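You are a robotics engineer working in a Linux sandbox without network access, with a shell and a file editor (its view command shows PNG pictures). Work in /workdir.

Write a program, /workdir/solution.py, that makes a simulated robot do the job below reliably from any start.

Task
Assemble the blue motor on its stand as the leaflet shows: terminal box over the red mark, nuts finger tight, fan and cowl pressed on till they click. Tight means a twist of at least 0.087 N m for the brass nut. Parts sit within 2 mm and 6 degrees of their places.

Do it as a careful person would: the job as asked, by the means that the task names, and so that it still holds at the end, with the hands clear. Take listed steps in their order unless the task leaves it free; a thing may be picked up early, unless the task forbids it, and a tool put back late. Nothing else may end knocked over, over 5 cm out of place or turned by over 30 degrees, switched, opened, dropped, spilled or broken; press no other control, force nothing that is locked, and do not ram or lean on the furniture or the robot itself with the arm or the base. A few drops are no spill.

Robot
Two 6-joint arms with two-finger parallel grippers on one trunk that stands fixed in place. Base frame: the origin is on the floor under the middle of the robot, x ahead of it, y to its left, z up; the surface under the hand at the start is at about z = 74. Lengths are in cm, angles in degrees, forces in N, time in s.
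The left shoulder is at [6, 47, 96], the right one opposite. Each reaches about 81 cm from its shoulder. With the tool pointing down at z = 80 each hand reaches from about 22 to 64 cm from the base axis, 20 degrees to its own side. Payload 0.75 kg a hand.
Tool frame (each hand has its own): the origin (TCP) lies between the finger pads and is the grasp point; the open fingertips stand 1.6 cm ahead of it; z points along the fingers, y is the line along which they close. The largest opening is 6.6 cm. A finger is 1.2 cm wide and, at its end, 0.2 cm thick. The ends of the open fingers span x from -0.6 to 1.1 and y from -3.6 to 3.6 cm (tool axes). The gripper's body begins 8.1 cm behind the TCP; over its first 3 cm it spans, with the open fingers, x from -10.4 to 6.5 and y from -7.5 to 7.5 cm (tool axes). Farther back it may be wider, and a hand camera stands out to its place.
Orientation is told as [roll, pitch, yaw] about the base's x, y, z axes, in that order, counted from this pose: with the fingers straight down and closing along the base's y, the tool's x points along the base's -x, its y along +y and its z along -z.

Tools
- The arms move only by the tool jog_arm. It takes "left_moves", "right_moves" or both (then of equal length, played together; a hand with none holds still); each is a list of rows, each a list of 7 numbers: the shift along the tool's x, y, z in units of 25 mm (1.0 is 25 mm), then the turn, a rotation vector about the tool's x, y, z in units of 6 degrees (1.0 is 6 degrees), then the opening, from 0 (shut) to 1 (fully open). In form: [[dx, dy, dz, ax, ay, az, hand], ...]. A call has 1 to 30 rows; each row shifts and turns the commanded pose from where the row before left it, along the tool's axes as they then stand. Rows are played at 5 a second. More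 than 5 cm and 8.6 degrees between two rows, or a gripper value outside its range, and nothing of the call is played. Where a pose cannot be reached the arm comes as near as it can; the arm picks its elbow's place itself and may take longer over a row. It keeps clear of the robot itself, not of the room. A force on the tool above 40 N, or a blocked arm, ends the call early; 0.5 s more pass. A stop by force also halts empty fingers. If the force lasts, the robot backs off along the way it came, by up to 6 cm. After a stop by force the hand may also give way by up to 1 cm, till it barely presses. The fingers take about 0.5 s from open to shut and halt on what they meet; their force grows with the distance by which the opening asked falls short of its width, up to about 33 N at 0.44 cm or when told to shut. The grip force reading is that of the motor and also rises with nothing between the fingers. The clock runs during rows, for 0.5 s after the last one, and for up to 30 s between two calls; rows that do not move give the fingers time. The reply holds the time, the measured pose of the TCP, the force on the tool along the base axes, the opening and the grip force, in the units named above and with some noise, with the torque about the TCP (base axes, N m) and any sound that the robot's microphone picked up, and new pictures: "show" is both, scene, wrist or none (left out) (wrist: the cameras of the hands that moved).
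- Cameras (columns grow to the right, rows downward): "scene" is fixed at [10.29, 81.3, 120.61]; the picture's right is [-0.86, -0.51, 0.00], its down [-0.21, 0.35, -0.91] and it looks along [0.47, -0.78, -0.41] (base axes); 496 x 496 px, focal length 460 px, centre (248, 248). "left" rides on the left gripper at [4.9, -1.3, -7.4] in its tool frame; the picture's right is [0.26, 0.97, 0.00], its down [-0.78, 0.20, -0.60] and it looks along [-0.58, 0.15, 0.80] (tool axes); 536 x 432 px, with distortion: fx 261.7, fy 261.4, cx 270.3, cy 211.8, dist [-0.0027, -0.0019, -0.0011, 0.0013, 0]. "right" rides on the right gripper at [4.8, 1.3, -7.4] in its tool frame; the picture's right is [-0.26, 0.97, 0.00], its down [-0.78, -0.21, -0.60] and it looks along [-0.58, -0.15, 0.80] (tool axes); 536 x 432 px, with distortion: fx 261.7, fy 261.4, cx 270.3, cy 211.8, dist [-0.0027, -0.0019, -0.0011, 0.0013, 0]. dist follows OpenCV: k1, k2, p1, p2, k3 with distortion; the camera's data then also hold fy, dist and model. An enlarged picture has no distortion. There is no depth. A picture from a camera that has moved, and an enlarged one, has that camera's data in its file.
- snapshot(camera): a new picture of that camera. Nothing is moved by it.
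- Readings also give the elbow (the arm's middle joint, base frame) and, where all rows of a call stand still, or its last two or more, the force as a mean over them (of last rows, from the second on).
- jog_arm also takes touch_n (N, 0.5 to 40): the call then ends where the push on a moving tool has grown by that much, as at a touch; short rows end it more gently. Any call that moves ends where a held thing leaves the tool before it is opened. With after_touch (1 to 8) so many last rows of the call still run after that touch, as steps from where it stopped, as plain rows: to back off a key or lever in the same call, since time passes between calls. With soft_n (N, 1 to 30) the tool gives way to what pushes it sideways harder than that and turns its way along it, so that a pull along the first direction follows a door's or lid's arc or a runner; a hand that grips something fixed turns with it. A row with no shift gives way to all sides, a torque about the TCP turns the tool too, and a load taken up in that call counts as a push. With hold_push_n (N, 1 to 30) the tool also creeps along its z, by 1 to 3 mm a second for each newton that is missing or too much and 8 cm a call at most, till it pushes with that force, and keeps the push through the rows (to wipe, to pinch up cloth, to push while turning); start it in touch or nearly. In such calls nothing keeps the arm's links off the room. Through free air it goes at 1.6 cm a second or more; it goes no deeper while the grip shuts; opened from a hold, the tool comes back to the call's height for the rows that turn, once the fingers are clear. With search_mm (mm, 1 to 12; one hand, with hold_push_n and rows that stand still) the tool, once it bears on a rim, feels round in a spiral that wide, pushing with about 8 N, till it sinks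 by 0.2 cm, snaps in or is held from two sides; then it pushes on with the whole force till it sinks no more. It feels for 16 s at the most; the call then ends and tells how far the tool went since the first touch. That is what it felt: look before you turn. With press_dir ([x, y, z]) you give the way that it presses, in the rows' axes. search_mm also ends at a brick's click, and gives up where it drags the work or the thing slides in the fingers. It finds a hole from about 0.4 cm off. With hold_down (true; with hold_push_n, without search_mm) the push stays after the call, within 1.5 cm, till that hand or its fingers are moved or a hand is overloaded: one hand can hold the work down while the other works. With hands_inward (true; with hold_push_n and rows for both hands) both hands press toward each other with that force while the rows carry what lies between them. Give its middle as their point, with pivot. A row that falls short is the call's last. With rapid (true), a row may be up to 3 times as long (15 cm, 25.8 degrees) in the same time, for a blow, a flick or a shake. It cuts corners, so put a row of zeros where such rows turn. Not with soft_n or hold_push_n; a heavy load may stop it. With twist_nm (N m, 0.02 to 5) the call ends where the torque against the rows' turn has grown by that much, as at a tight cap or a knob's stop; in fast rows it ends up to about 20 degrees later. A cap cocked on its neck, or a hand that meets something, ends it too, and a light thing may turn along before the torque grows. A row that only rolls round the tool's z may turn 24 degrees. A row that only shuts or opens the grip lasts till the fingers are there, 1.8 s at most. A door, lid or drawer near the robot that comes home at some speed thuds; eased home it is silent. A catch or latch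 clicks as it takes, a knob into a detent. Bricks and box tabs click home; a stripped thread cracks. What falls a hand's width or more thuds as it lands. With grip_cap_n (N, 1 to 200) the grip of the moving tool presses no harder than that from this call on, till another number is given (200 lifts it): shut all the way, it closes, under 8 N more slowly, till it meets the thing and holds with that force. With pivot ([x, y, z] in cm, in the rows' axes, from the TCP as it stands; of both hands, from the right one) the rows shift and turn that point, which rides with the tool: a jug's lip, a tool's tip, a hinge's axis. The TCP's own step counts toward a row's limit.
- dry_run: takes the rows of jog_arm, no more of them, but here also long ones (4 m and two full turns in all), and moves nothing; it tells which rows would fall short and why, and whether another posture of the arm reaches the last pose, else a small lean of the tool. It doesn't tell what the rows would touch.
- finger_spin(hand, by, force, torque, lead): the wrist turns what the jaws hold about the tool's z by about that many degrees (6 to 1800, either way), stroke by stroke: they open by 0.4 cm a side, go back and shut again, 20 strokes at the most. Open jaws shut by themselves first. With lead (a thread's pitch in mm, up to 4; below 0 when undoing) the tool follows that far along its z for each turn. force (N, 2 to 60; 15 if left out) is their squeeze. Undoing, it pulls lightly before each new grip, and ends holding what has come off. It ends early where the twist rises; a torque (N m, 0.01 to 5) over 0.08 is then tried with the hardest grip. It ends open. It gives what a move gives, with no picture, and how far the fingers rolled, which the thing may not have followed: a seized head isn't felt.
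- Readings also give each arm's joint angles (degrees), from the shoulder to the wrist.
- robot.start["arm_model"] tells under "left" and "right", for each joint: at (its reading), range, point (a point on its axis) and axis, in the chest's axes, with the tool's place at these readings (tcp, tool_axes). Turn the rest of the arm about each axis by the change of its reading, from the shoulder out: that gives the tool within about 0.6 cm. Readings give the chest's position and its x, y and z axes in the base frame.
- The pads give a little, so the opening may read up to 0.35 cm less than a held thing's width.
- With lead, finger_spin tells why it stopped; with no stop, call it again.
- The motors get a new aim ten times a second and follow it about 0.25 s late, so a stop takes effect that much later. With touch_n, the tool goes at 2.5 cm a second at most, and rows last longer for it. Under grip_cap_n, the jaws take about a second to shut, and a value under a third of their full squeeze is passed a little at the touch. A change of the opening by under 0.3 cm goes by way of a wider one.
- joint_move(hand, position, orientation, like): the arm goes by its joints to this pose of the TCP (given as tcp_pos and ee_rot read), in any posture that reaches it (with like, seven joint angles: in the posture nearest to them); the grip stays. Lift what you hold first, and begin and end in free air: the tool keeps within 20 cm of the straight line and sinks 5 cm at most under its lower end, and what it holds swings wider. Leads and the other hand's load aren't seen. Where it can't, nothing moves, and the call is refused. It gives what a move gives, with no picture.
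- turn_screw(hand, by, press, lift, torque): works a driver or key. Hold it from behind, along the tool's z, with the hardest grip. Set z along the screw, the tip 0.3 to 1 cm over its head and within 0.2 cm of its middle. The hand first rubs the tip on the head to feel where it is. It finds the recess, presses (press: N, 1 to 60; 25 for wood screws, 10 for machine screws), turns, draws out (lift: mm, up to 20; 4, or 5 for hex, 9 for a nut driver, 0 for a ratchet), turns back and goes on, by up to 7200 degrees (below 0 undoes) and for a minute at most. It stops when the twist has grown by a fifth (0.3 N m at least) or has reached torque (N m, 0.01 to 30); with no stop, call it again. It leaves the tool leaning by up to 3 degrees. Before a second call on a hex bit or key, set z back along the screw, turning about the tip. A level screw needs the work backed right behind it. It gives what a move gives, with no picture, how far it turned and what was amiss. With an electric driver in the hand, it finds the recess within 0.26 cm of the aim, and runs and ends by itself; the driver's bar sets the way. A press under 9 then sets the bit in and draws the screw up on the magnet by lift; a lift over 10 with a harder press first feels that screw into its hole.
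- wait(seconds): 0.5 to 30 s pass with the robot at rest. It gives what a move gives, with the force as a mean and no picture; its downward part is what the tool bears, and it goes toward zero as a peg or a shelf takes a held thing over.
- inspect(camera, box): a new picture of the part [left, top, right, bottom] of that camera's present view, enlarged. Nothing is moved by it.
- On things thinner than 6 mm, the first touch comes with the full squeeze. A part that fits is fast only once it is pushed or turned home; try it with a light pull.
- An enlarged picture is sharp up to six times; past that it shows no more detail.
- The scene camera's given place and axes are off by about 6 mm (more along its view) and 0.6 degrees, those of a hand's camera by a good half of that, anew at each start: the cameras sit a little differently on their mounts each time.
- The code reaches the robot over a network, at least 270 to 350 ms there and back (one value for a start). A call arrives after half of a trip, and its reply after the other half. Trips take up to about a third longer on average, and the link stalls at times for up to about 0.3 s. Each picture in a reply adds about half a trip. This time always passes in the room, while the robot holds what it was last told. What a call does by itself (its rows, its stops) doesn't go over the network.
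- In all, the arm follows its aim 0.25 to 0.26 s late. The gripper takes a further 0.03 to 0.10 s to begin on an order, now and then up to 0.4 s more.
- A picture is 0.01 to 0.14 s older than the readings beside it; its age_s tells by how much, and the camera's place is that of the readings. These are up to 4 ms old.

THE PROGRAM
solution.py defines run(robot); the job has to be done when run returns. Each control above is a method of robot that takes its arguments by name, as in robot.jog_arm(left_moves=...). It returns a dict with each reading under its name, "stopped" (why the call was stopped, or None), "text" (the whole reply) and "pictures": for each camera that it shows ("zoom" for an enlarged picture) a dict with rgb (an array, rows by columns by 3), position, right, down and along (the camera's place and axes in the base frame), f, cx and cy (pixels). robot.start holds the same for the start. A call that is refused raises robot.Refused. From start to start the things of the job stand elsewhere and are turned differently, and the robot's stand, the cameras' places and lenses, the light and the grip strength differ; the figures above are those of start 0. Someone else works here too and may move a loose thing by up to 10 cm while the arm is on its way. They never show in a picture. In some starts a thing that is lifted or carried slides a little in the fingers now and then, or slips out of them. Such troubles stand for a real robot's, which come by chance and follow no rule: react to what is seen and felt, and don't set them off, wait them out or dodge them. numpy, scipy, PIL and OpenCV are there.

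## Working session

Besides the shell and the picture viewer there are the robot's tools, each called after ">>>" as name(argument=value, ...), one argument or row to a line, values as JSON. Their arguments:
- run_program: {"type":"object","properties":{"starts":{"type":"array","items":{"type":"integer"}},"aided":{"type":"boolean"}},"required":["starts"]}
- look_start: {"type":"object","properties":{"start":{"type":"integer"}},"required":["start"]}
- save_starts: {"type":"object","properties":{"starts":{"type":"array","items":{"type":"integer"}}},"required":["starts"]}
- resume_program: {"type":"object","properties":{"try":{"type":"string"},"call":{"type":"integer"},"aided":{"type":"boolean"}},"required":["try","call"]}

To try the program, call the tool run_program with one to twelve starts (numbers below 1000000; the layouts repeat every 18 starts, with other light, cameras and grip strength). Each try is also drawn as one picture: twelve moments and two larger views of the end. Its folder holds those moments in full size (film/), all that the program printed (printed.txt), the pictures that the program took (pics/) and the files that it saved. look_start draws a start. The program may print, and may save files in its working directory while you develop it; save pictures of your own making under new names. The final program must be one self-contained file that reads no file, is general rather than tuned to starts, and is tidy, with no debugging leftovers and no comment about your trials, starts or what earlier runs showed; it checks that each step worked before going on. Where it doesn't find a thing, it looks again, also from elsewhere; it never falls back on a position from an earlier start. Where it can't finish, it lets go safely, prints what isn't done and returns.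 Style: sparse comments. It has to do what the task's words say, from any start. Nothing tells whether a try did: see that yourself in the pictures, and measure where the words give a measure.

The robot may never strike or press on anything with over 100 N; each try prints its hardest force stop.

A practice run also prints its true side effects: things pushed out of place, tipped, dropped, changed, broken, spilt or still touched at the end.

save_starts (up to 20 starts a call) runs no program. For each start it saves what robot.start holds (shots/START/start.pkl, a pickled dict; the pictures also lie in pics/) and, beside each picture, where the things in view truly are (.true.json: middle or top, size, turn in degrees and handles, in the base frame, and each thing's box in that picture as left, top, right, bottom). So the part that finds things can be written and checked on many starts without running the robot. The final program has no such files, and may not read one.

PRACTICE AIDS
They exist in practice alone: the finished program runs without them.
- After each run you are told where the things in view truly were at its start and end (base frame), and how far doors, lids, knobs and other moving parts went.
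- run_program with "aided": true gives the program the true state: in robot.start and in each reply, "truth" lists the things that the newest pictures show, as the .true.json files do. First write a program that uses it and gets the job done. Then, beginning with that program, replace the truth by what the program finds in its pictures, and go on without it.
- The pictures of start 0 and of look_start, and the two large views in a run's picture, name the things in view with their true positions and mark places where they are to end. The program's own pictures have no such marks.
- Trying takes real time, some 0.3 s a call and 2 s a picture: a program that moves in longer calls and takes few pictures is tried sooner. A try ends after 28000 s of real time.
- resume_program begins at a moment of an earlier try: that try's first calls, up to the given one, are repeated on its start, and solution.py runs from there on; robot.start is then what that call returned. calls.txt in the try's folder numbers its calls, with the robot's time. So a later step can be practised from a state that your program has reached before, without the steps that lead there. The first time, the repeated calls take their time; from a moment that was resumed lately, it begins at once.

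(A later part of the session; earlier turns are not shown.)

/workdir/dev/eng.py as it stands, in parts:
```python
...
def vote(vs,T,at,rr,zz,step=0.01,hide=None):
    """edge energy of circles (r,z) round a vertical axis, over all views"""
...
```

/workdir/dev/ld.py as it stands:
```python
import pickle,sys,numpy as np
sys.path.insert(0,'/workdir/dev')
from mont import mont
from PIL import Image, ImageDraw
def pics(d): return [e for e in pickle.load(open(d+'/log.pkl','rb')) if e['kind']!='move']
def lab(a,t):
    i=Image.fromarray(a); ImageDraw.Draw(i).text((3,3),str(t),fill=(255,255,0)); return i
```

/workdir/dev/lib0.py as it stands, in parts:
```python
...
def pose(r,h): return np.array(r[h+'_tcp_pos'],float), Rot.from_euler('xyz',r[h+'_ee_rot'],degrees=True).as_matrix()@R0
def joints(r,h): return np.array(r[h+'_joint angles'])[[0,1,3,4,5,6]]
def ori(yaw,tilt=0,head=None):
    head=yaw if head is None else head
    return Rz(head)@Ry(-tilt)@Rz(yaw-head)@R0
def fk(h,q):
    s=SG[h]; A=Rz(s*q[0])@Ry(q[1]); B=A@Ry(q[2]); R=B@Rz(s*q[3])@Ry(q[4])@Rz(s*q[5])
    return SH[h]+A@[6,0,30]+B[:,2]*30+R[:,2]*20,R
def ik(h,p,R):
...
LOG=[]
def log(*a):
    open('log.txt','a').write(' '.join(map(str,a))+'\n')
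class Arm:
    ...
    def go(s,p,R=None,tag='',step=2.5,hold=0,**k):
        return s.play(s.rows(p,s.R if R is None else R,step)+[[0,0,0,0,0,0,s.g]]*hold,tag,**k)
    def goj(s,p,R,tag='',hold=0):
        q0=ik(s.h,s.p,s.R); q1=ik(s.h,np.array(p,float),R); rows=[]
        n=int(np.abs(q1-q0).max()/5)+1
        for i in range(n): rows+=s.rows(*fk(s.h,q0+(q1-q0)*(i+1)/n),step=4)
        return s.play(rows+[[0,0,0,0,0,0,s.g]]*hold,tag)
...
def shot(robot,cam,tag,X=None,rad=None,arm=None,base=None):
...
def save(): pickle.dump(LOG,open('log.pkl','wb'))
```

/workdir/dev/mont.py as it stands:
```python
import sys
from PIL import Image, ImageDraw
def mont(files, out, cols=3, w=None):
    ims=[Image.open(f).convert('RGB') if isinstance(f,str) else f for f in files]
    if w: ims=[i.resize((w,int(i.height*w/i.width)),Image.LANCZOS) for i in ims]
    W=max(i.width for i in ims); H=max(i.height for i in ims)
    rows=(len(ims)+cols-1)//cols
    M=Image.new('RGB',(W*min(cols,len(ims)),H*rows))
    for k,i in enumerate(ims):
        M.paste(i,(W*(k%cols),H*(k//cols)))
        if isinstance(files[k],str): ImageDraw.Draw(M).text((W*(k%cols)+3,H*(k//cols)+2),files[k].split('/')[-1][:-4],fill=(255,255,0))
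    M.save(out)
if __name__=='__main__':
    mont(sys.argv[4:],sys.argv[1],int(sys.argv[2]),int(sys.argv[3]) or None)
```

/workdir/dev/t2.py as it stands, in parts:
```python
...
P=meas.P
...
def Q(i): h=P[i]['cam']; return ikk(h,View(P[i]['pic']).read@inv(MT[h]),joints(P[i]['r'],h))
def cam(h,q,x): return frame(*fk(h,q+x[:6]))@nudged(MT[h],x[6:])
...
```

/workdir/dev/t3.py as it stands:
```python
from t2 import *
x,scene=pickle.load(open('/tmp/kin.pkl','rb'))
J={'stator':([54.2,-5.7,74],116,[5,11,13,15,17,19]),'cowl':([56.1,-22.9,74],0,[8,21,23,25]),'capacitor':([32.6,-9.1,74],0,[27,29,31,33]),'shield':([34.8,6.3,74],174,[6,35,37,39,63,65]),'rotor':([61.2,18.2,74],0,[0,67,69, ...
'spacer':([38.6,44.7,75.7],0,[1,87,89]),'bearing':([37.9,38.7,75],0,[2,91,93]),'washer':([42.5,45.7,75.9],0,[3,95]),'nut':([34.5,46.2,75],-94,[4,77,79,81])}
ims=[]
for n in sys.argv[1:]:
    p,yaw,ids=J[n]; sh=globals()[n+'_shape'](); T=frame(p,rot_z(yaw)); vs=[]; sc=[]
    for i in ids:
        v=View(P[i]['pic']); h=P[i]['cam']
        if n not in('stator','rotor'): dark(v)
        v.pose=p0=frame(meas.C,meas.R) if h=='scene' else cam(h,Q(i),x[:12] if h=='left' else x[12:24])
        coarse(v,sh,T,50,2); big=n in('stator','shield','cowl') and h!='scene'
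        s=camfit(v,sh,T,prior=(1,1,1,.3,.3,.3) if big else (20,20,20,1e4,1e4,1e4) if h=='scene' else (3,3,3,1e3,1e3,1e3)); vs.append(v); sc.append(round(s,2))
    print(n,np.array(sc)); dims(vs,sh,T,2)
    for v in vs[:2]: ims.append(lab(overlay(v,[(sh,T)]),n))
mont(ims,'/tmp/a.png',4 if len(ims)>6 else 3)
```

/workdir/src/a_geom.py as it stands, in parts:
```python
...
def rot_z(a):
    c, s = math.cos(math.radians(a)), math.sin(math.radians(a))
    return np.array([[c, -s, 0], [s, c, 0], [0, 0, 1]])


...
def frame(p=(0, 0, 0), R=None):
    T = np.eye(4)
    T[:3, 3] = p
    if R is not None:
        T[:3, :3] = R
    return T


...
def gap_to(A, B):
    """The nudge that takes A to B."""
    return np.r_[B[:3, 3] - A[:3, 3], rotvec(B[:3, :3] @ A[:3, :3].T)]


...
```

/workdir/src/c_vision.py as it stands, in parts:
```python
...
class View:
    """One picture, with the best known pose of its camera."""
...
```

View /tmp/a.png

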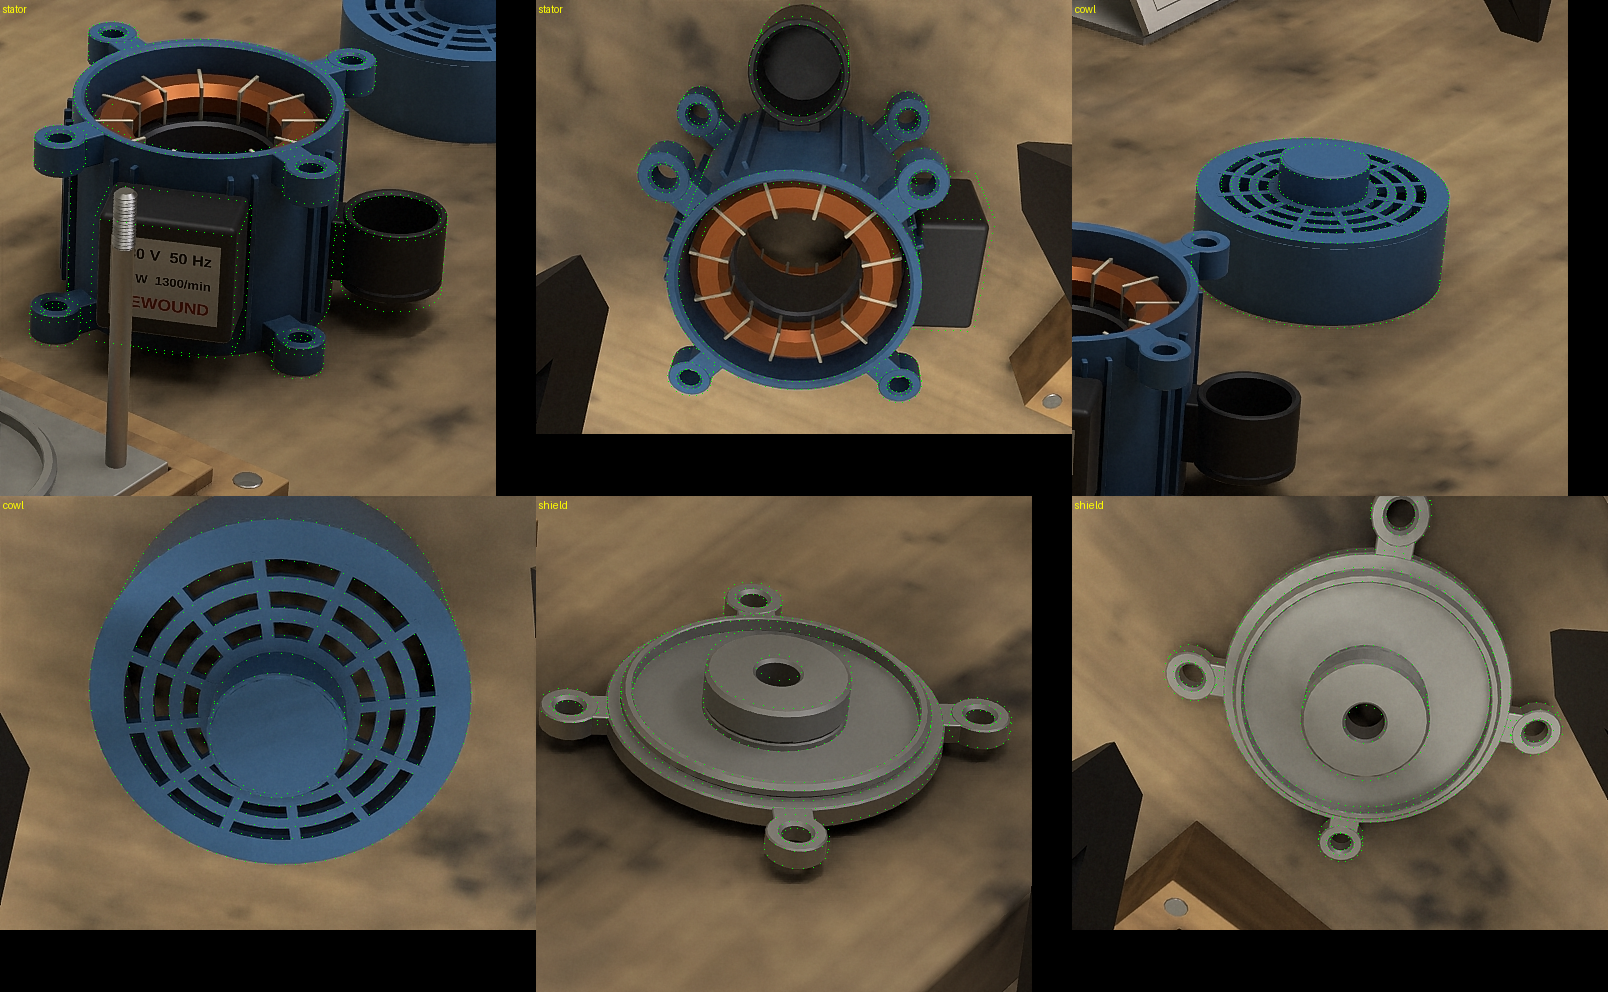

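```bash
cd /workdir/dev; cat >> t3.py <<'EOF'
EOF
python3 t3.py capacitor rotor fan spacer bearing washer nut| tail -n +2; cp /tmp/a.png /tmp/b.png
cat > t4.py <<'EOF'
sys_argv=None
import sys; sys.argv=['x','stator']
from t3 import *
from scipy.ndimage import maximum_filter
def peaks(vs,T,at,rr,zz,n=12):
    R,Z,a=vote(vs,T,at,rr,zz,0.02); m=(a==maximum_filter(a,7)); o=np.argsort(-a[m])[:n]
    print(sorted([(round(float(r),2),round(float(z),2),int(s)) for r,z,s in zip(R[m][o],Z[m][o],a[m][o])]))
peaks(vs,T,(0,0),(1.7,3.6),(3.8,6.6)); peaks(vs,T,(0,CUP),(1,1.8),(0.5,3.8),6)
poses=pickle.load(open('/tmp/standposes.pkl','rb')); vs=[]
for i,p in zip([9]+list(range(41,62,2)),poses):
    v=View(P[i]['pic']); v.pose=p; vs.append(v)
peaks(vs,frame([49.8,12.7,77.9],rot_z(180)),(0,0),(0.3,1.6),(-1.4,1))
EOF
python3 t4.py | tail -3; python3 -c "
from PIL import Image
i=Image.open('/tmp/b.png'); i.resize((i.width*3//4,i.height*3//4),Image.LANCZOS).save('/tmp/b.png')"
```

```text
capacitor [0.71 0.74 0.65 0.75]
f(1.25,0.00)->(1.244,-0.000) 0.77 | f(1.25,3.60)->(1.253,3.600) 0.84 | f(1.25,4.40)->(1.248,4.400) 0.79 | r(1.05,5.20)->(1.048,5.214) 0.81 | r(1.25,0.00)->(1.242,0.017) 0.75 | r(1.25,3.60)->(1.257,3.570) 0.78 | r(1.25,4.40)->(1.251,4.387) 0.82 | r(1.25,5.05)->(1.247,5.057) 0.79 | 
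rotor [0.53 0.52 0.53 0.56]
f(0.40,11.70)->(0.398,11.700) 0.73 | f(0.50,0.00)->(0.498,-0.000) 0.61 | f(0.50,9.60)->(0.496,9.600) 0.69 | f(0.70,8.40)->(0.702,8.400) 0.74 | f(1.60,4.60)->(1.592,4.607) 0.79 | f(2.00,5.10)->(2.004,5.100) 0.75 | f(2.00,8.00)->(2.029,8.029) 0.63 | r(0.40,11.70)->(0.421,11.713) 0.57 | r(0.40,13.50)->(0.385,13.473) 0.49 | r(0.50,0.00)->(0.520,-0.040) 0.51 | r(0.50,9.60)->(0.523,9.632) 0.68 | r(0.50,11.70)->(0.494,11.705) 0.49 | r(0.70,8.40)->(0.707,8.378) 0.78 | r(0.70,9.60)->(0.693,9.717) 0.52 | r(1.60,4.60)->(1.626,4.657) 0.65 | r(1.60,8.40)->(1.713,8.368) 0.42 | r(2.00,5.10)->(1.987,5.104) 0.74 | r(2.00,8.00)->(2.010,7.951) 0.71 | 
fan [0.62 0.67 0.68 0.59]
f(0.90,0.15)->(0.894,0.150) 0.65 | f(3.40,0.00)->(3.402,0.000) 0.81 | r(0.42,2.00)->(0.412,2.019) 0.79 | r(0.50,2.10)->(0.482,2.116) 0.68 | r(0.90,2.10)->(0.902,2.066) 0.72 | r(3.40,0.00)->(3.393,-0.006) 0.77 | r(3.40,0.15)->(3.405,0.161) 0.69 | 
spacer [0.68 0.53 0.66]
f(1.25,0.00)->(1.252,0.000) 0.76 | r(0.80,0.40)->(0.796,0.400) 0.77 | r(1.25,0.00)->(1.252,-0.007) 0.72 | r(1.25,0.40)->(1.251,0.401) 0.74 | 
bearing [0.56 0.52 0.5 ]
f(1.30,0.00)->(1.296,0.000) 0.68 | r(0.50,0.00)->(0.508,0.038) 0.53 | r(0.50,0.80)->(0.507,0.781) 0.69 | r(0.70,0.80)->(0.717,0.820) 0.64 | r(1.08,0.80)->(1.084,0.818) 0.77 | r(1.30,0.00)->(1.294,-0.005) 0.61 | r(1.30,0.80)->(1.296,0.784) 0.68 | 
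washer [0.66 0.61]
f(0.70,0.00)->(0.699,0.000) 0.82 | r(0.35,0.20)->(0.352,0.206) 0.62 | r(0.70,0.00)->(0.698,0.021) 0.69 | r(0.70,0.20)->(0.701,0.191) 0.77 | 
nut [0.74 0.68 0.64 0.73]
l(0.60,0.00)->(0.592,-0.013) 0.76 | l(0.60,1.10)->(0.602,1.100) 0.78 | l(0.69,0.55)->(0.694,0.550) 0.53 | r(0.31,1.10)->(0.315,1.099) 0.80 | 
[(2.04, 4.64, 114), (2.14, 4.74, 99), (2.18, 5.8, 91), (2.2, 5.06, 108), (2.22, 5.52, 166), (2.52, 5.82, 143), (3.16, 5.86, 175), (3.46, 5.54, 117), (3.5, 5.84, 86), (3.58, 6.22, 78), (3.58, 6.38, 80), (3.58, 6.6, 124)]
[(1.3, 3.46, 185), (1.44, 3.62, 129), (1.48, 1.06, 82), (1.52, 3.52, 140), (1.54, 1.32, 78), (1.54, 1.6, 61)]
[(0.48, -0.42, 286), (0.6, -0.0, 454), (0.78, 0.64, 121), (0.82, -0.92, 128), (0.94, 1.0, 112), (1.02, -1.16, 115), (1.24, -0.68, 115), (1.24, 0.22, 219), (1.38, -0.02, 182), (1.38, 0.78, 348), (1.54, 0.54, 242), (1.58, -0.5, 142)]
```

View /tmp/b.png

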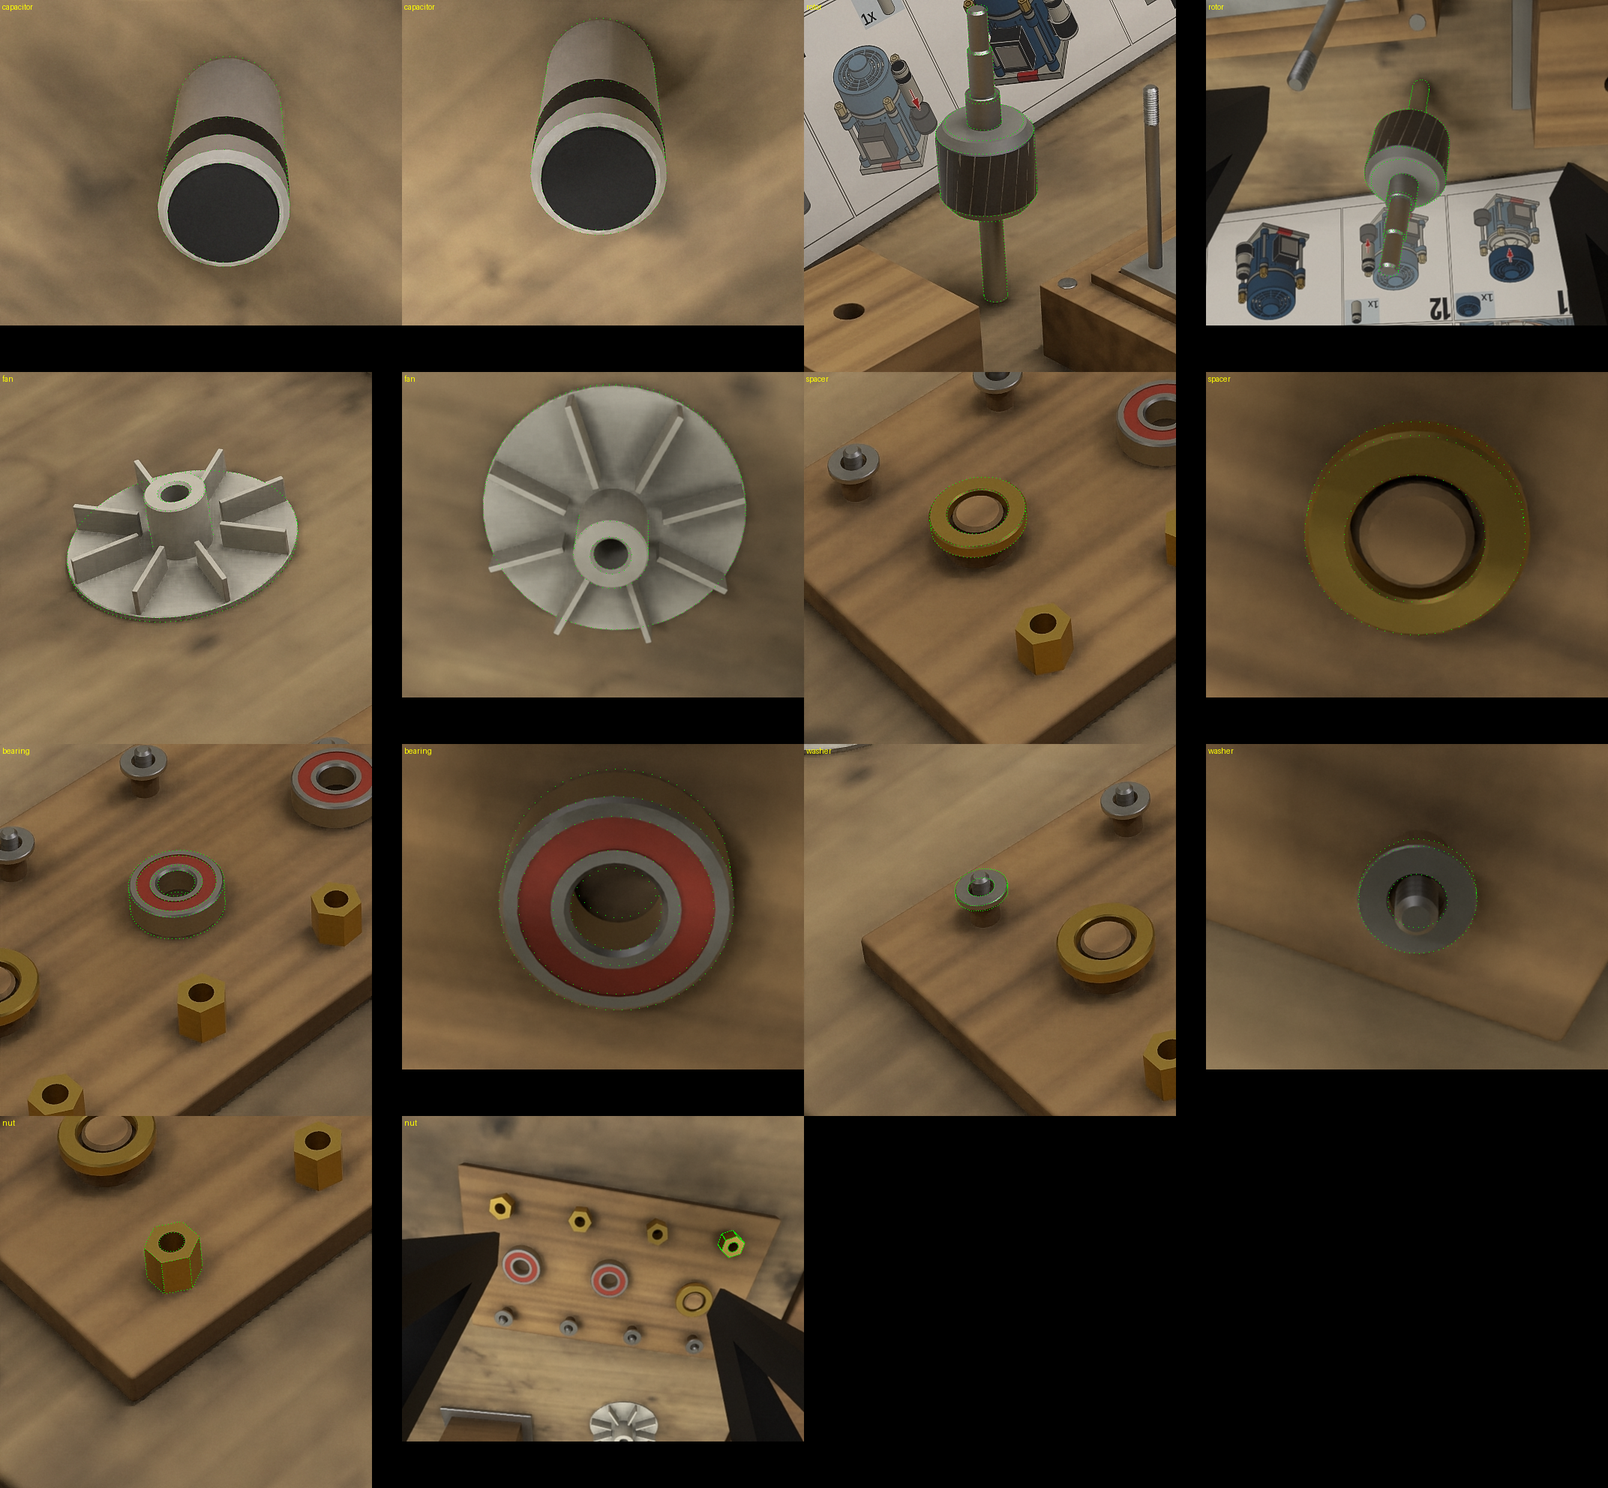

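```bash
cd /workdir; cat dev/lib0.py - > solution.py <<'EOF'
def run(robot):
    L=Arm(robot,'left'); Rr=Arm(robot,'right')
    L.goj([36,18,94],ori(-30)); Rr.goj([36,-14,94],ori(30))
    for g in (1,0.6,0.3,0.1,0,1):
        for a in (L,Rr):
            a.g=g; a.go(a.p,tag='g',hold=3)
            if g<1 or len(LOG)<12: shot(robot,a.h,'tips',a.p+a.R[:,2]*1.3,max(1.5,3.3*g+0.5),a)
    Rr.goj([33,-13,93],ori(90,62,90),hold=3)
    for yaw in (0,-90,90):
        L.goj([36,8,92],ori(yaw),hold=4); b=shot(robot,'right','hand',L.p+[0,0,3],6,L)
    Rr.goj([35,-25,100],ori(0))
    rng=np.random.default_rng(0)
    for p in ([49,13,90],[38,38,82]):
        L.goj(p,ori(-30),hold=2); q0=ik('left',L.p,L.R); d=np.zeros(6); vel=np.ones(6)
        for i in range(70):
            vel=np.where(rng.random(6)<0.12,-vel,vel); vel=np.where(np.abs(d)>1.6,-np.sign(d),vel)
            d+=vel*rng.random(6)**2*np.array([.3,.6,.6,.5,.5,.5])
            L.go(*fk('left',q0+d),tag='step',hold=1)
    L.goj([46,36,79],ori(-10),hold=2)
    r=L.go([46,36,74],tag='touch',step=0.3,touch_n=8); log(r['text'])
    r=L.go(L.p,tag='after',hold=2)
    r=L.go(L.p+[0,0,4],tag='up',hold=2)
    log(robot.dry_run(left_moves=[[0,0,0,0,0,0,1]])['text'])
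    r=robot.joint_move(hand='left',position=[46,36,82],orientation=[0,0,-10]); log(r['text'][:300])
    L.p,L.R=np.array([46,36,82.]),ori(-10); L.go(L.p,tag='jm',hold=2)
    save()
EOF
```

```text
(no output)
```

>>> run_program(
  starts=[2],
  aided=true,
)

```text
start 2: the program ran to its end; ended at 279 s after 197 calls; force stops 0; side effects: none; picture: runs/006_start2/film.png
truly, at the start (base frame, cm): rotor middle [61.2, 18.2, 80.7], turned 150.0 degrees; spacer ring middle [38.6, 44.7, 75.9], turned -94.0 degrees; ball bearing middle [37.9, 38.7, 75.4], turned -94.0 degrees; ball bearing middle [37.5, 32.7, 75.4], turned -94.0 degrees; stator middle [52.6, -5.6, 77.3], turned -154.0 degrees; end shield middle [34.8, 6.3, 75.1], turned 174.0 degrees; run capacitor middle [32.6, -9.1, 76.6], turned 153.0 degrees; tie rod washer middle [42.5, 45.7, 76.0], turned -94.0 degrees; tie rod washer middle [42.2, 40.9, 76.0], turned -94.0 degrees; tie rod washer middle [41.9, 36.1, 76.0], turned -94.0 degrees; tie rod washer middle [41.6, 31.3, 76.0], turned -94.0 degrees; cooling fan middle [54.5, 41.7, 75.0], turned -59.0 degrees; fan cowl middle [56.1, -22.9, 76.1], turned -41.0 degrees; brass nut middle [34.5, 46.2, 75.5], turned -94.0 degrees; brass nut middle [34.2, 41.4, 75.5], turned -77.0 degrees; brass nut middle [33.9, 36.6, 75.5], turned -60.0 degrees
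truly, at the end (base frame, cm): rotor middle [61.2, 18.2, 80.7], turned 150.0 degrees; spacer ring middle [38.6, 44.7, 75.9], turned -94.0 degrees; ball bearing middle [37.9, 38.7, 75.4], turned -94.0 degrees; ball bearing middle [37.5, 32.7, 75.4], turned -94.0 degrees; stator middle [52.6, -5.6, 77.3], turned -154.0 degrees; end shield middle [34.8, 6.3, 75.1], turned 174.0 degrees; run capacitor middle [32.6, -9.1, 76.6], turned 153.0 degrees; tie rod washer middle [42.5, 45.7, 76.0], turned -94.0 degrees; tie rod washer middle [42.2, 40.9, 76.0], turned -94.0 degrees; tie rod washer middle [41.9, 36.1, 76.0], turned -94.0 degrees; tie rod washer middle [41.6, 31.3, 76.0], turned -94.0 degrees; cooling fan middle [54.5, 41.7, 75.0], turned -59.0 degrees; fan cowl middle [56.1, -22.9, 76.1], turned -41.0 degrees; brass nut middle [34.5, 46.2, 75.5], turned -94.0 degrees; brass nut middle [34.2, 41.4, 75.5], turned -77.0 degrees; brass nut middle [33.9, 36.6, 75.5], turned -60.0 degrees
```

```bash
cd /workdir; d=$(ls -d runs/* | tail -1); echo $d; sed -n '/^touch/,$p' $d/log.txt | grep -v -E "^right|^chest|elbow" | cut -c1-250; python3 -c "
import sys; sys.path.insert(0,'dev')
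from ld import *
P=pics('$d'); print(len(P))
mont([lab(np.uint8(255*(P[i]['pic']['rgb']/255.)**.6),i) for i in (20,22,24,21,23,11)],'/tmp/a.png',3)
"
```

```text
runs/006_start2
touch t 272.4 cmd [46. 36. 74.] err [ 0.03 -0.14  1.68] [-0.3  0.1  0.4] F [1.4, -1.6, -0.2] q [15.4, 33.1, 0.0, 104.6, 0.4, 42.3, 5.5] gap 6.6 stopped in row 16 (left hand): the force on the tool changed by as much as was asked; the commanded pose n
clock: 272.4
left_tcp_pos: [46.03, 35.86, 75.68]
left_ee_rot: [-0.3, 0.0, -9.6]
left_force: [1.4, -1.6, -0.2]
left_wrist_torque: [-0.07, 0.0, 0.03]
left_finger_gap: 6.6
left_finger_force: 0.1
left_joint angles: [15.4, 33.1, 0.0, 104.6, 0.4, 42.3, 5.5]
left joints allow a turn about the tool's z of: [180.0, -170.0]
stopped in row 16 (left hand): the force on the tool changed by as much as was asked; the commanded pose now lies on the row's line, as far along as the tool got
after t 273.9 cmd [46. 36. 74.] err [ 0.   -0.16  1.67] [-0.2  0.   0.4] F [4.1, -0.5, -1.0] q [15.5, 33.1, 0.0, 104.6, 0.4, 42.3, 5.6] gap 6.6 
up t 275.6 cmd [46. 36. 78.] err [-0.43 -0.1   0.94] [-0.   0.9  0.4] F [3.2, -0.5, -4.7] q [15.5, 28.5, 0.0, 104.8, 0.4, 47.5, 5.6] gap 6.6 
every row is in reach
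clock: 277.1
left_tcp_pos: [45.14, 36.08, 80.49]
left_ee_rot: [0.1, 1.8, -10.0]
left_force: [1.3, -0.2, -5.0]
left_wrist_torque: [-0.08, -0.12, 0.07]
left_finger_gap: 6.6
left_finger_force: 0.0
left_joint angles: [15.5, 26.4, 0.0, 104.8, 0.1, 50.6, 5.4]
jm t 278.6 cmd [46. 36. 82.] err [-0.73  0.08 -1.31] [ 0.4  1.8 -0.1] F [0.4, 0.2, -3.4] q [15.5, 26.4, 0.0, 104.4, 0.1, 51.1, 5.3] gap 6.6 
26
```

View /tmp/a.png

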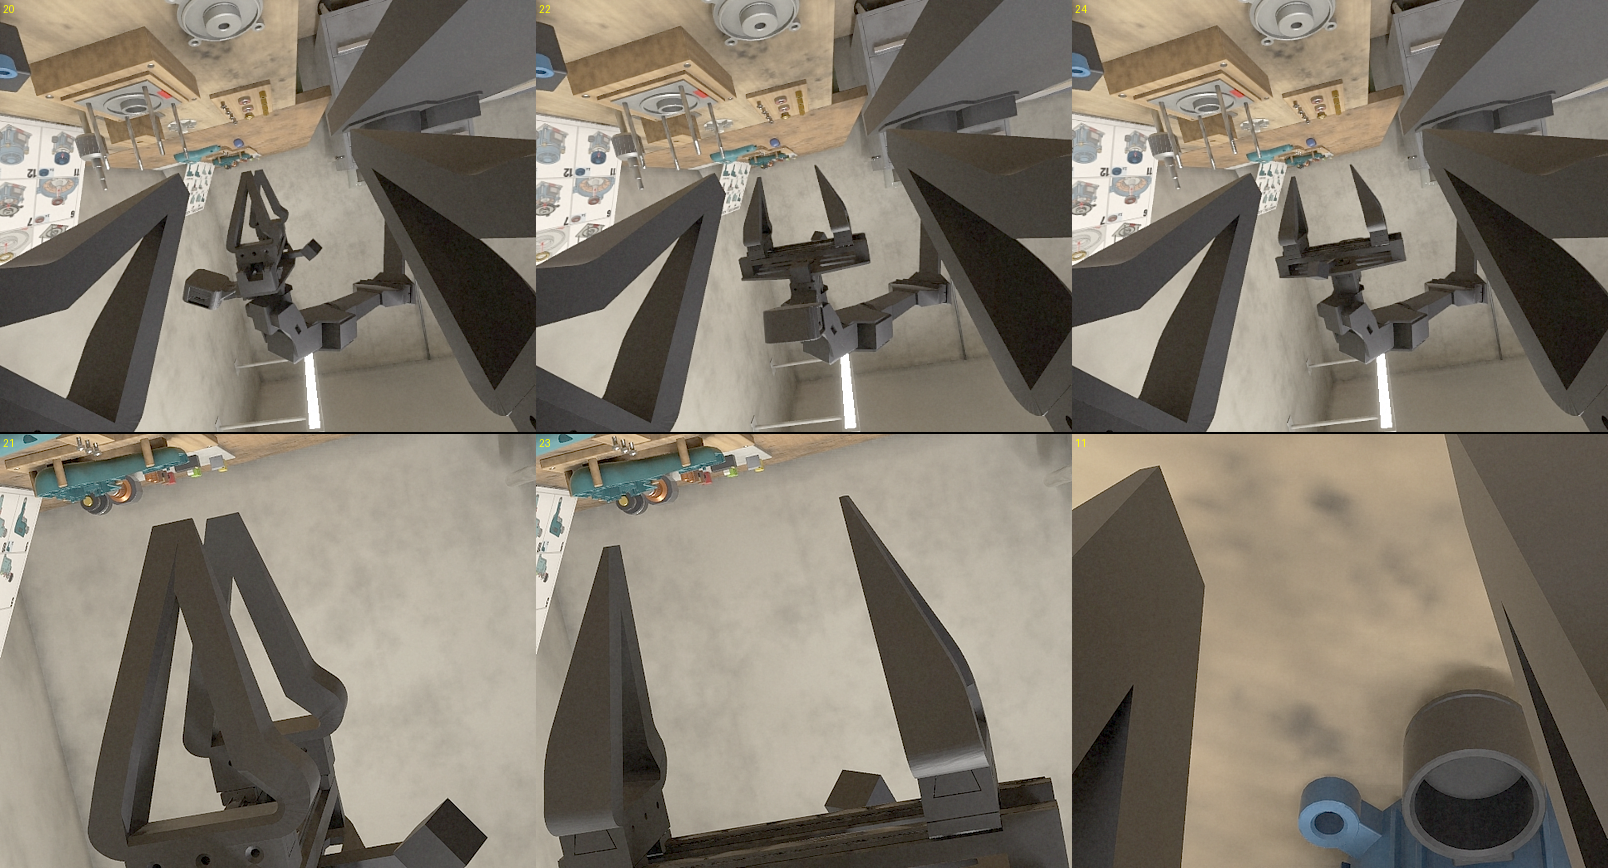

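```bash
cd /workdir/dev; cat > t5.py <<'EOF'
import t2
from t2 import *
x,scene=pickle.load(open('/tmp/kin.pkl','rb'))
t2.P=P=pics('/workdir/runs/006_start2')
def bp(i,pts,ax,val,org):
    v=View(P[i]['pic']); C=cam('right',Q(i),x[12:24]); tool=frame(*fk('left',joints(P[i]['r'],'left')+x[:6])); M=inv(tool)@C
    for u in pts:
        d=M[:3,:3]@[*((np.array(u)-org-v.centre)/v.f),1]; print(M[:3,3]+d*(val-M[ax,3])/d[ax],end=' ')
    print()
bp(21,[(207,518),(238,513),(313,661),(335,672),(347,695),(340,722),(233,576),(285,690),(184,735)],1,3.3,(0,434))
bp(21,[(154,526),(192,519),(270,737),(448,798),(487,838)],1,-3.4,(0,434))
bp(23,[(603,546),(619,546),(578,635),(552,720),(545,760),(545,820),(614,820),(839,497),(848,496),(912,765),(905,577),(950,648),(975,745)],0,-0.6,(536,434))
bp(20,[(183,297),(195,270),(222,273),(220,305),(200,310),(313,240),(322,248),(240,270),(243,293),(247,325),(265,350),(300,360)],1,0,(0,0))
bp(22,[(740,260),(745,280),(865,235),(870,255),(765,310),(765,340),(815,305),(815,338)],0,-1,(536,0))
L=[e for e in pickle.load(open('/workdir/runs/006_start2/log.pkl','rb')) if e['kind']=='move' and e['tag']=='step']
qc=np.array([ik('left',e['p'],e['R']) for e in L]); qm=np.array([joints(e['r'],'left') for e in L]); qp=np.array([ik('left',*pose(e['r'],'left')) for e in L])
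print((qm-qp).mean(0),(qm-qp).std(0))
im=np.full((900,1420,3),255,np.uint8)
for j in range(6):
    for k in (0,1):
        s=slice(70*k,70*k+70); o=qc[s,j].mean()
        for q,c in ((qc,(255,0,0)),(qp,(0,0,255))):
            pts=np.int32(np.c_[np.arange(70)*10+710*k,75+150*j-(q[s,j]-o)*36]); cv2.polylines(im,[pts],False,c,1,cv2.LINE_AA)
Image.fromarray(im).save('/tmp/a.png')
for k in (0,1):
  for j in range(6):
    s=slice(70*k,70*k+70); e=(qc-qp)[s,j][1:]; d=np.diff(qm[s,j]); dc=np.diff(qc[s,j])
    print(k,j,'up %.2f+-%.2f'%(e[d>0.15].mean(),e[d>0.15].std()),'down %.2f+-%.2f'%(e[d<-0.15].mean(),e[d<-0.15].std()),'range %.2f %.2f'%(e.min(),e.max()))
EOF
python3 t5.py 2>/dev/null | tail -n +2
```

```text
[0.13 3.3  1.64] [1.09 3.3  1.59] [ 2.42  3.3  -3.25] [ 3.02  3.3  -3.7 ] [ 3.24  3.3  -4.47] [ 2.86  3.3  -5.26] [ 0.54  3.3  -0.23] [ 1.39  3.3  -3.97] [-2.05  3.3  -4.8 ] 
[ 0.13 -3.4   1.66] [ 1.09 -3.4   1.64] [ 1.84 -3.4  -3.95] [ 5.84 -3.4  -6.22] [ 6.59 -3.4  -7.38] 
[-0.6   2.96  1.59] [-0.6   2.52  1.51] [-0.6   4.25 -0.63] [-0.6   5.59 -2.82] [-0.6   6.08 -3.91] [-0.6   6.52 -5.63] [-0.6   4.49 -5.96] [-0.6  -3.59  1.56] [-0.6  -3.83  1.54] [-0.6  -4.11 -5.8 ] [-0.6  -4.88 -0.81] [-0.6  -5.68 -2.86] [-0.6  -5.85 -5.55] 
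[-11.85   0.   -12.16] [-9.28  0.   -8.83] [-5.93  0.   -9.73] [ -7.23   0.   -13.89] [-10.05   0.   -14.22] [ 5.71  0.   -7.42] [ 6.55  0.   -8.53] [-3.59  0.   -9.69] [ -3.9   0.  -12.7] [ -4.38   0.   -17.04] [ -2.83   0.   -20.78] [  1.34   0.   -22.64] 
[-1.    7.24 -7.53] [ -1.     7.26 -10.09] [-1.   -7.61 -6.91] [-1.   -7.76 -9.24] [ -1.     5.7  -14.24] [ -1.     6.66 -18.22] [ -1.    -0.53 -14.34] [ -1.     0.34 -18.58] 
[ 0.    0.14 -0.13 -0.01  0.03 -0.04] [0.04 0.04 0.07 0.05 0.07 0.05]
0 0 up 0.15+-0.04 down -0.15+-0.05 range -0.30 0.32
0 1 up -0.24+-0.00 down -1.61+-0.00 range -1.74 0.29
0 2 up 0.54+-0.25 down 0.47+-0.26 range -0.23 1.16
0 3 up 0.22+-0.13 down 0.01+-0.12 range -0.33 0.47
0 4 up -0.49+-0.25 down -0.41+-0.23 range -1.03 0.29
0 5 up -0.11+-0.16 down -0.22+-0.16 range -0.52 0.26
1 0 up -0.17+-0.08 down -0.34+-0.10 range -0.62 0.17
1 1 up 0.74+-0.08 down -0.47+-0.08 range -0.64 0.95
1 2 up 0.10+-0.13 down -0.34+-0.08 range -0.57 0.31
1 3 up -0.33+-0.22 down -0.48+-0.14 range -0.87 0.29
1 4 up -0.12+-0.18 down -0.32+-0.10 range -0.63 0.36
1 5 up -0.16+-0.25 down -0.13+-0.30 range -0.81 0.51
```

View /tmp/a.png

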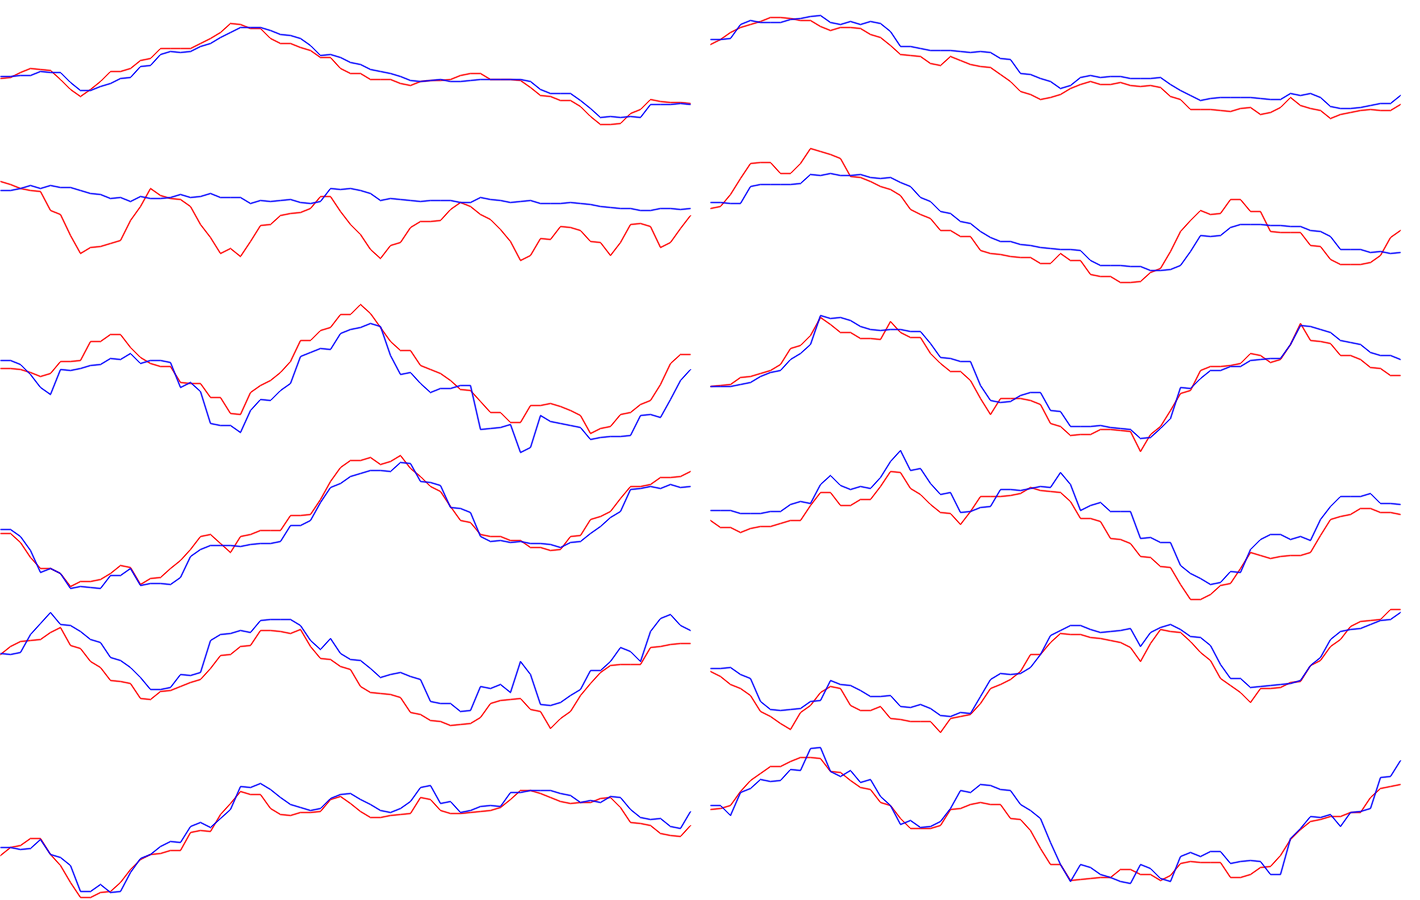

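```bash
cd /workdir/dev; cat > t6.py <<'EOF'
from eng import *
from lib0 import pose,joints,fk,ik
L=[e for e in pickle.load(open('/workdir/runs/006_start2/log.pkl','rb')) if e['kind']=='move' and e['tag']=='step']
qc=np.array([ik('left',e['p'],e['R']) for e in L]); qm=np.array([joints(e['r'],'left') for e in L])
tau=[]
for e,q in zip(L,qm):
    J=np.array([gap_to(frame(*fk('left',q)),frame(*fk('left',q+d*.01)))*100 for d in np.eye(6)]).T
    tau.append(J[:3].T@e['r']['left_force']*.573+J[3:].T@e['r']['left_wrist_torque'])
tau=np.array(tau)
for i in list(range(44,58))+list(range(84,96)):
    p,R=pose(L[i]['r'],'left'); print(i,qc[i]-qc[i-1],qm[i]-qm[i-1],qc[i]-qm[i],tau[i],p-L[i]['p'])
EOF
python3 t6.py
```

```text
44 [ 0.01  0.02 -0.11 -0.13 -0.02 -0.3 ] [ 0.   0.   0.1  0.  -0.1 -0.4] [-0.02 -0.68  0.56 -0.18 -0.59 -0.22] [ 0.31 -0.06  0.15  0.18  0.15  0.02] [-0.09 -0.02 -0.32]
45 [ 0.02  0.32 -0.19 -0.4  -0.1  -0.08] [ 0.   0.   0.  -0.6  0.   0. ] [ 0.   -0.36  0.36  0.01 -0.69 -0.3 ] [-0.47  0.12  0.91 -0.1   0.95  0.03] [-0.08  0.13 -0.11]
46 [ 0.14  0.19 -0.24 -0.4   0.01 -0.01] [ 0.   0.   0.  -0.1 -0.2 -0.3] [ 0.14 -0.17  0.13 -0.29 -0.48 -0.01] [ 0.16 -0.04  0.55  0.15  0.65  0.04] [-0.09  0.15 -0.05]
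47 [ 0.04 -0.13 -0.03 -0.06  0.02  0.04] [ 0.   0.  -0.1 -0.1  0.   0. ] [ 0.18 -0.3   0.2  -0.25 -0.45  0.03] [-0.15  0.97  1.69 -0.03  1.16  0.02] [-0.09  0.18 -0.19]
48 [ 0.   -0.2  -0.32 -0.32  0.17  0.01] [ 0.   0.1 -0.9 -0.6  0.6  0.1] [ 0.18 -0.6   0.77  0.03 -0.88 -0.06] [0.25 1.22 2.46 0.17 1.7  0.  ] [ 0.08  0.17 -0.05]
49 [-0.17 -0.14 -0.3  -0.05  0.4   0.04] [ 0.   0.  -0.1 -0.1  0.   0.1] [ 0.01 -0.75  0.57  0.08 -0.48 -0.13] [-0.16 -0.24 -0.08  0.04  0.03  0.02] [ 0.01  0.04 -0.3 ]
50 [ 0.   -0.27 -0.   -0.02  0.09  0.07] [0.  0.  0.  0.  0.2 0. ] [ 0.02 -1.01  0.57  0.07 -0.59 -0.05] [0.03 1.21 1.3  0.09 0.55 0.01] [-0.02  0.06 -0.55]
51 [-0.01 -0.34 -0.27 -0.09  0.01  0.22] [ 0.  -0.1 -0.1 -0.1 -0.2  0.3] [ 0.01 -1.25  0.4   0.07 -0.38 -0.13] [ 0.1   0.21 -1.32  0.05 -1.37  0.01] [-0.08  0.1  -1.02]
52 [-0.02 -0.53  0.   -0.02  0.03  0.27] [ 0.   0.  -0.6  0.   0.7  0. ] [-0.01 -1.78  1.    0.06 -1.06  0.13] [ 0.62  2.01  1.17  0.25 -0.02  0.  ] [-0.12  0.07 -1.15]
53 [-0.2   0.12  0.46 -0.18 -0.31 -0.02] [-0.1  0.   0.2  0.  -0.4  0. ] [-0.11 -1.66  1.27 -0.12 -0.97  0.12] [ 0.22 -0.78 -2.71  0.09 -2.24 -0.  ] [-0.12 -0.15 -0.88]
54 [-0.22  0.47  0.   -0.   -0.04 -0.08] [-0.1 -0.1  0.9  0.  -0.8  0.1] [-0.22 -1.08  0.37 -0.12 -0.21 -0.06] [ 0.38 -0.79 -2.48  0.19 -1.95  0.  ] [-0.16 -0.14 -0.82]
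55 [-0.04 -0.04  0.05 -0.09 -0.46 -0.11] [-0.2  0.  -0.2  0.   0.1  0. ] [-0.07 -1.12  0.62 -0.21 -0.77 -0.17] [-0.58  1.89  1.79 -0.13  0.66  0.01] [-0.18 -0.06 -0.73]
56 [-0.1   0.38 -0.07  0.03  0.26 -0.11] [ 0.   0.  -0.1 -0.1  0.  -0.1] [-0.17 -0.74  0.65 -0.08 -0.51 -0.18] [-0.05 -0.8  -1.38  0.08 -0.86  0.02] [-0.14 -0.16 -0.36]
57 [-0.01 -0.03 -0.12  0.36  0.21 -0.04] [ 0.   0.   0.   0.1  0.1 -0.1] [-0.17 -0.77  0.53  0.18 -0.4  -0.12] [-0.11  1.39  2.19 -0.1   1.34  0.01] [-0.11 -0.07 -0.45]
84 [-0.   -0.5  -0.01  0.   -0.47 -0.22] [ 0.   0.  -0.1  0.   0.   0. ] [-0.19 -0.22 -0.2  -0.43 -0.56 -0.18] [-0.11  0.95  0.91 -0.02  0.21  0.01] [-0.49 -0.08 -0.12]
85 [-0.01 -0.01 -0.16  0.16 -0.13 -0.19] [ 0.  -0.1 -0.2  0.  -0.1 -0.2] [-0.2  -0.13 -0.16 -0.27 -0.59 -0.16] [-0.23  0.7   0.8  -0.07  0.38  0.02] [-0.47 -0.01 -0.13]
86 [-0.19 -0.12 -0.    0.02 -0.   -0.06] [ 0.   0.  -0.1  0.  -0.1  0. ] [-0.39 -0.24 -0.06 -0.25 -0.5  -0.22] [-0.14  0.27 -0.13 -0.02 -0.05  0.04] [-0.41 -0.16 -0.13]
87 [-0.08 -0.15 -0.04  0.34  0.09 -0.36] [-0.1  0.   0.   0.4  0.  -0.5] [-0.37 -0.39 -0.1  -0.31 -0.4  -0.08] [ 0.38  0.99  0.47  0.06 -0.22 -0.03] [-0.43 -0.17 -0.21]
88 [-0.23 -0.07  0.52  0.43 -0.32 -0.08] [-0.2  0.   0.1  0.4 -0.1 -0.3] [-0.39 -0.47  0.32 -0.28 -0.62  0.14] [ 0.53  0.2  -1.66  0.13 -0.93 -0.06] [-0.21 -0.24 -0.1 ]
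89 [-0.23 -0.16 -0.33 -0.04 -0.02 -0.36] [-0.4 -0.2  0.   0.3 -0.3 -0.5] [-0.22 -0.43 -0.01 -0.61 -0.35  0.28] [-0.08  0.63 -0.32 -0.01 -0.36  0.04] [-0.34 -0.18 -0.22]
90 [-0.03 -0.41 -0.12 -0.45 -0.05 -0.29] [ 0.  -0.1  0.  -0.6 -0.1  0.2] [-0.25 -0.73 -0.13 -0.46 -0.3  -0.2 ] [-0.11  1.19  0.39  0.01 -0.29  0.04] [-0.47 -0.14 -0.41]
91 [-0.03 -0.14  0.01 -0.16 -0.   -0.01] [ 0.  -0.3  0.   0.   0.2 -0.1] [-0.29 -0.58 -0.12 -0.62 -0.5  -0.11] [ 0.15  1.2   0.58  0.17 -0.24  0.06] [-0.48 -0.17 -0.33]
92 [-0.21 -0.09 -0.45 -0.28 -0.02  0.  ] [-0.1 -0.1 -0.4 -0.4 -0.2  0. ] [-0.39 -0.57 -0.17 -0.5  -0.32 -0.11] [-0.12  1.18  0.33  0.05 -0.19  0.07] [-0.53 -0.21 -0.36]
93 [-0.05 -0.34 -0.28 -0.24 -0.3   0.08] [-0.1 -0.2 -0.4 -0.2 -0.1  0. ] [-0.34 -0.71 -0.06 -0.54 -0.52 -0.03] [-0.07  1.41  0.22  0.08 -0.22  0.07] [-0.5  -0.24 -0.37]
94 [ 0.25 -0.   -0.22 -0.    0.38  0.46] [ 0.  -0.1  0.   0.  -0.1  0.4] [-0.09 -0.61 -0.28 -0.54 -0.04  0.03] [-0.05  0.94 -0.26  0.04 -0.64  0.04] [-0.45 -0.11 -0.4 ]
95 [-0.11 -0.17 -0.   -0.31  0.07  0.01] [ 0.  -0.3 -0.1 -0.5  0.2  0.5] [-0.2  -0.49 -0.18 -0.35 -0.17 -0.46] [ 0.14  0.88 -0.18  0.13 -0.34  0.02] [-0.39 -0.12 -0.35]
```

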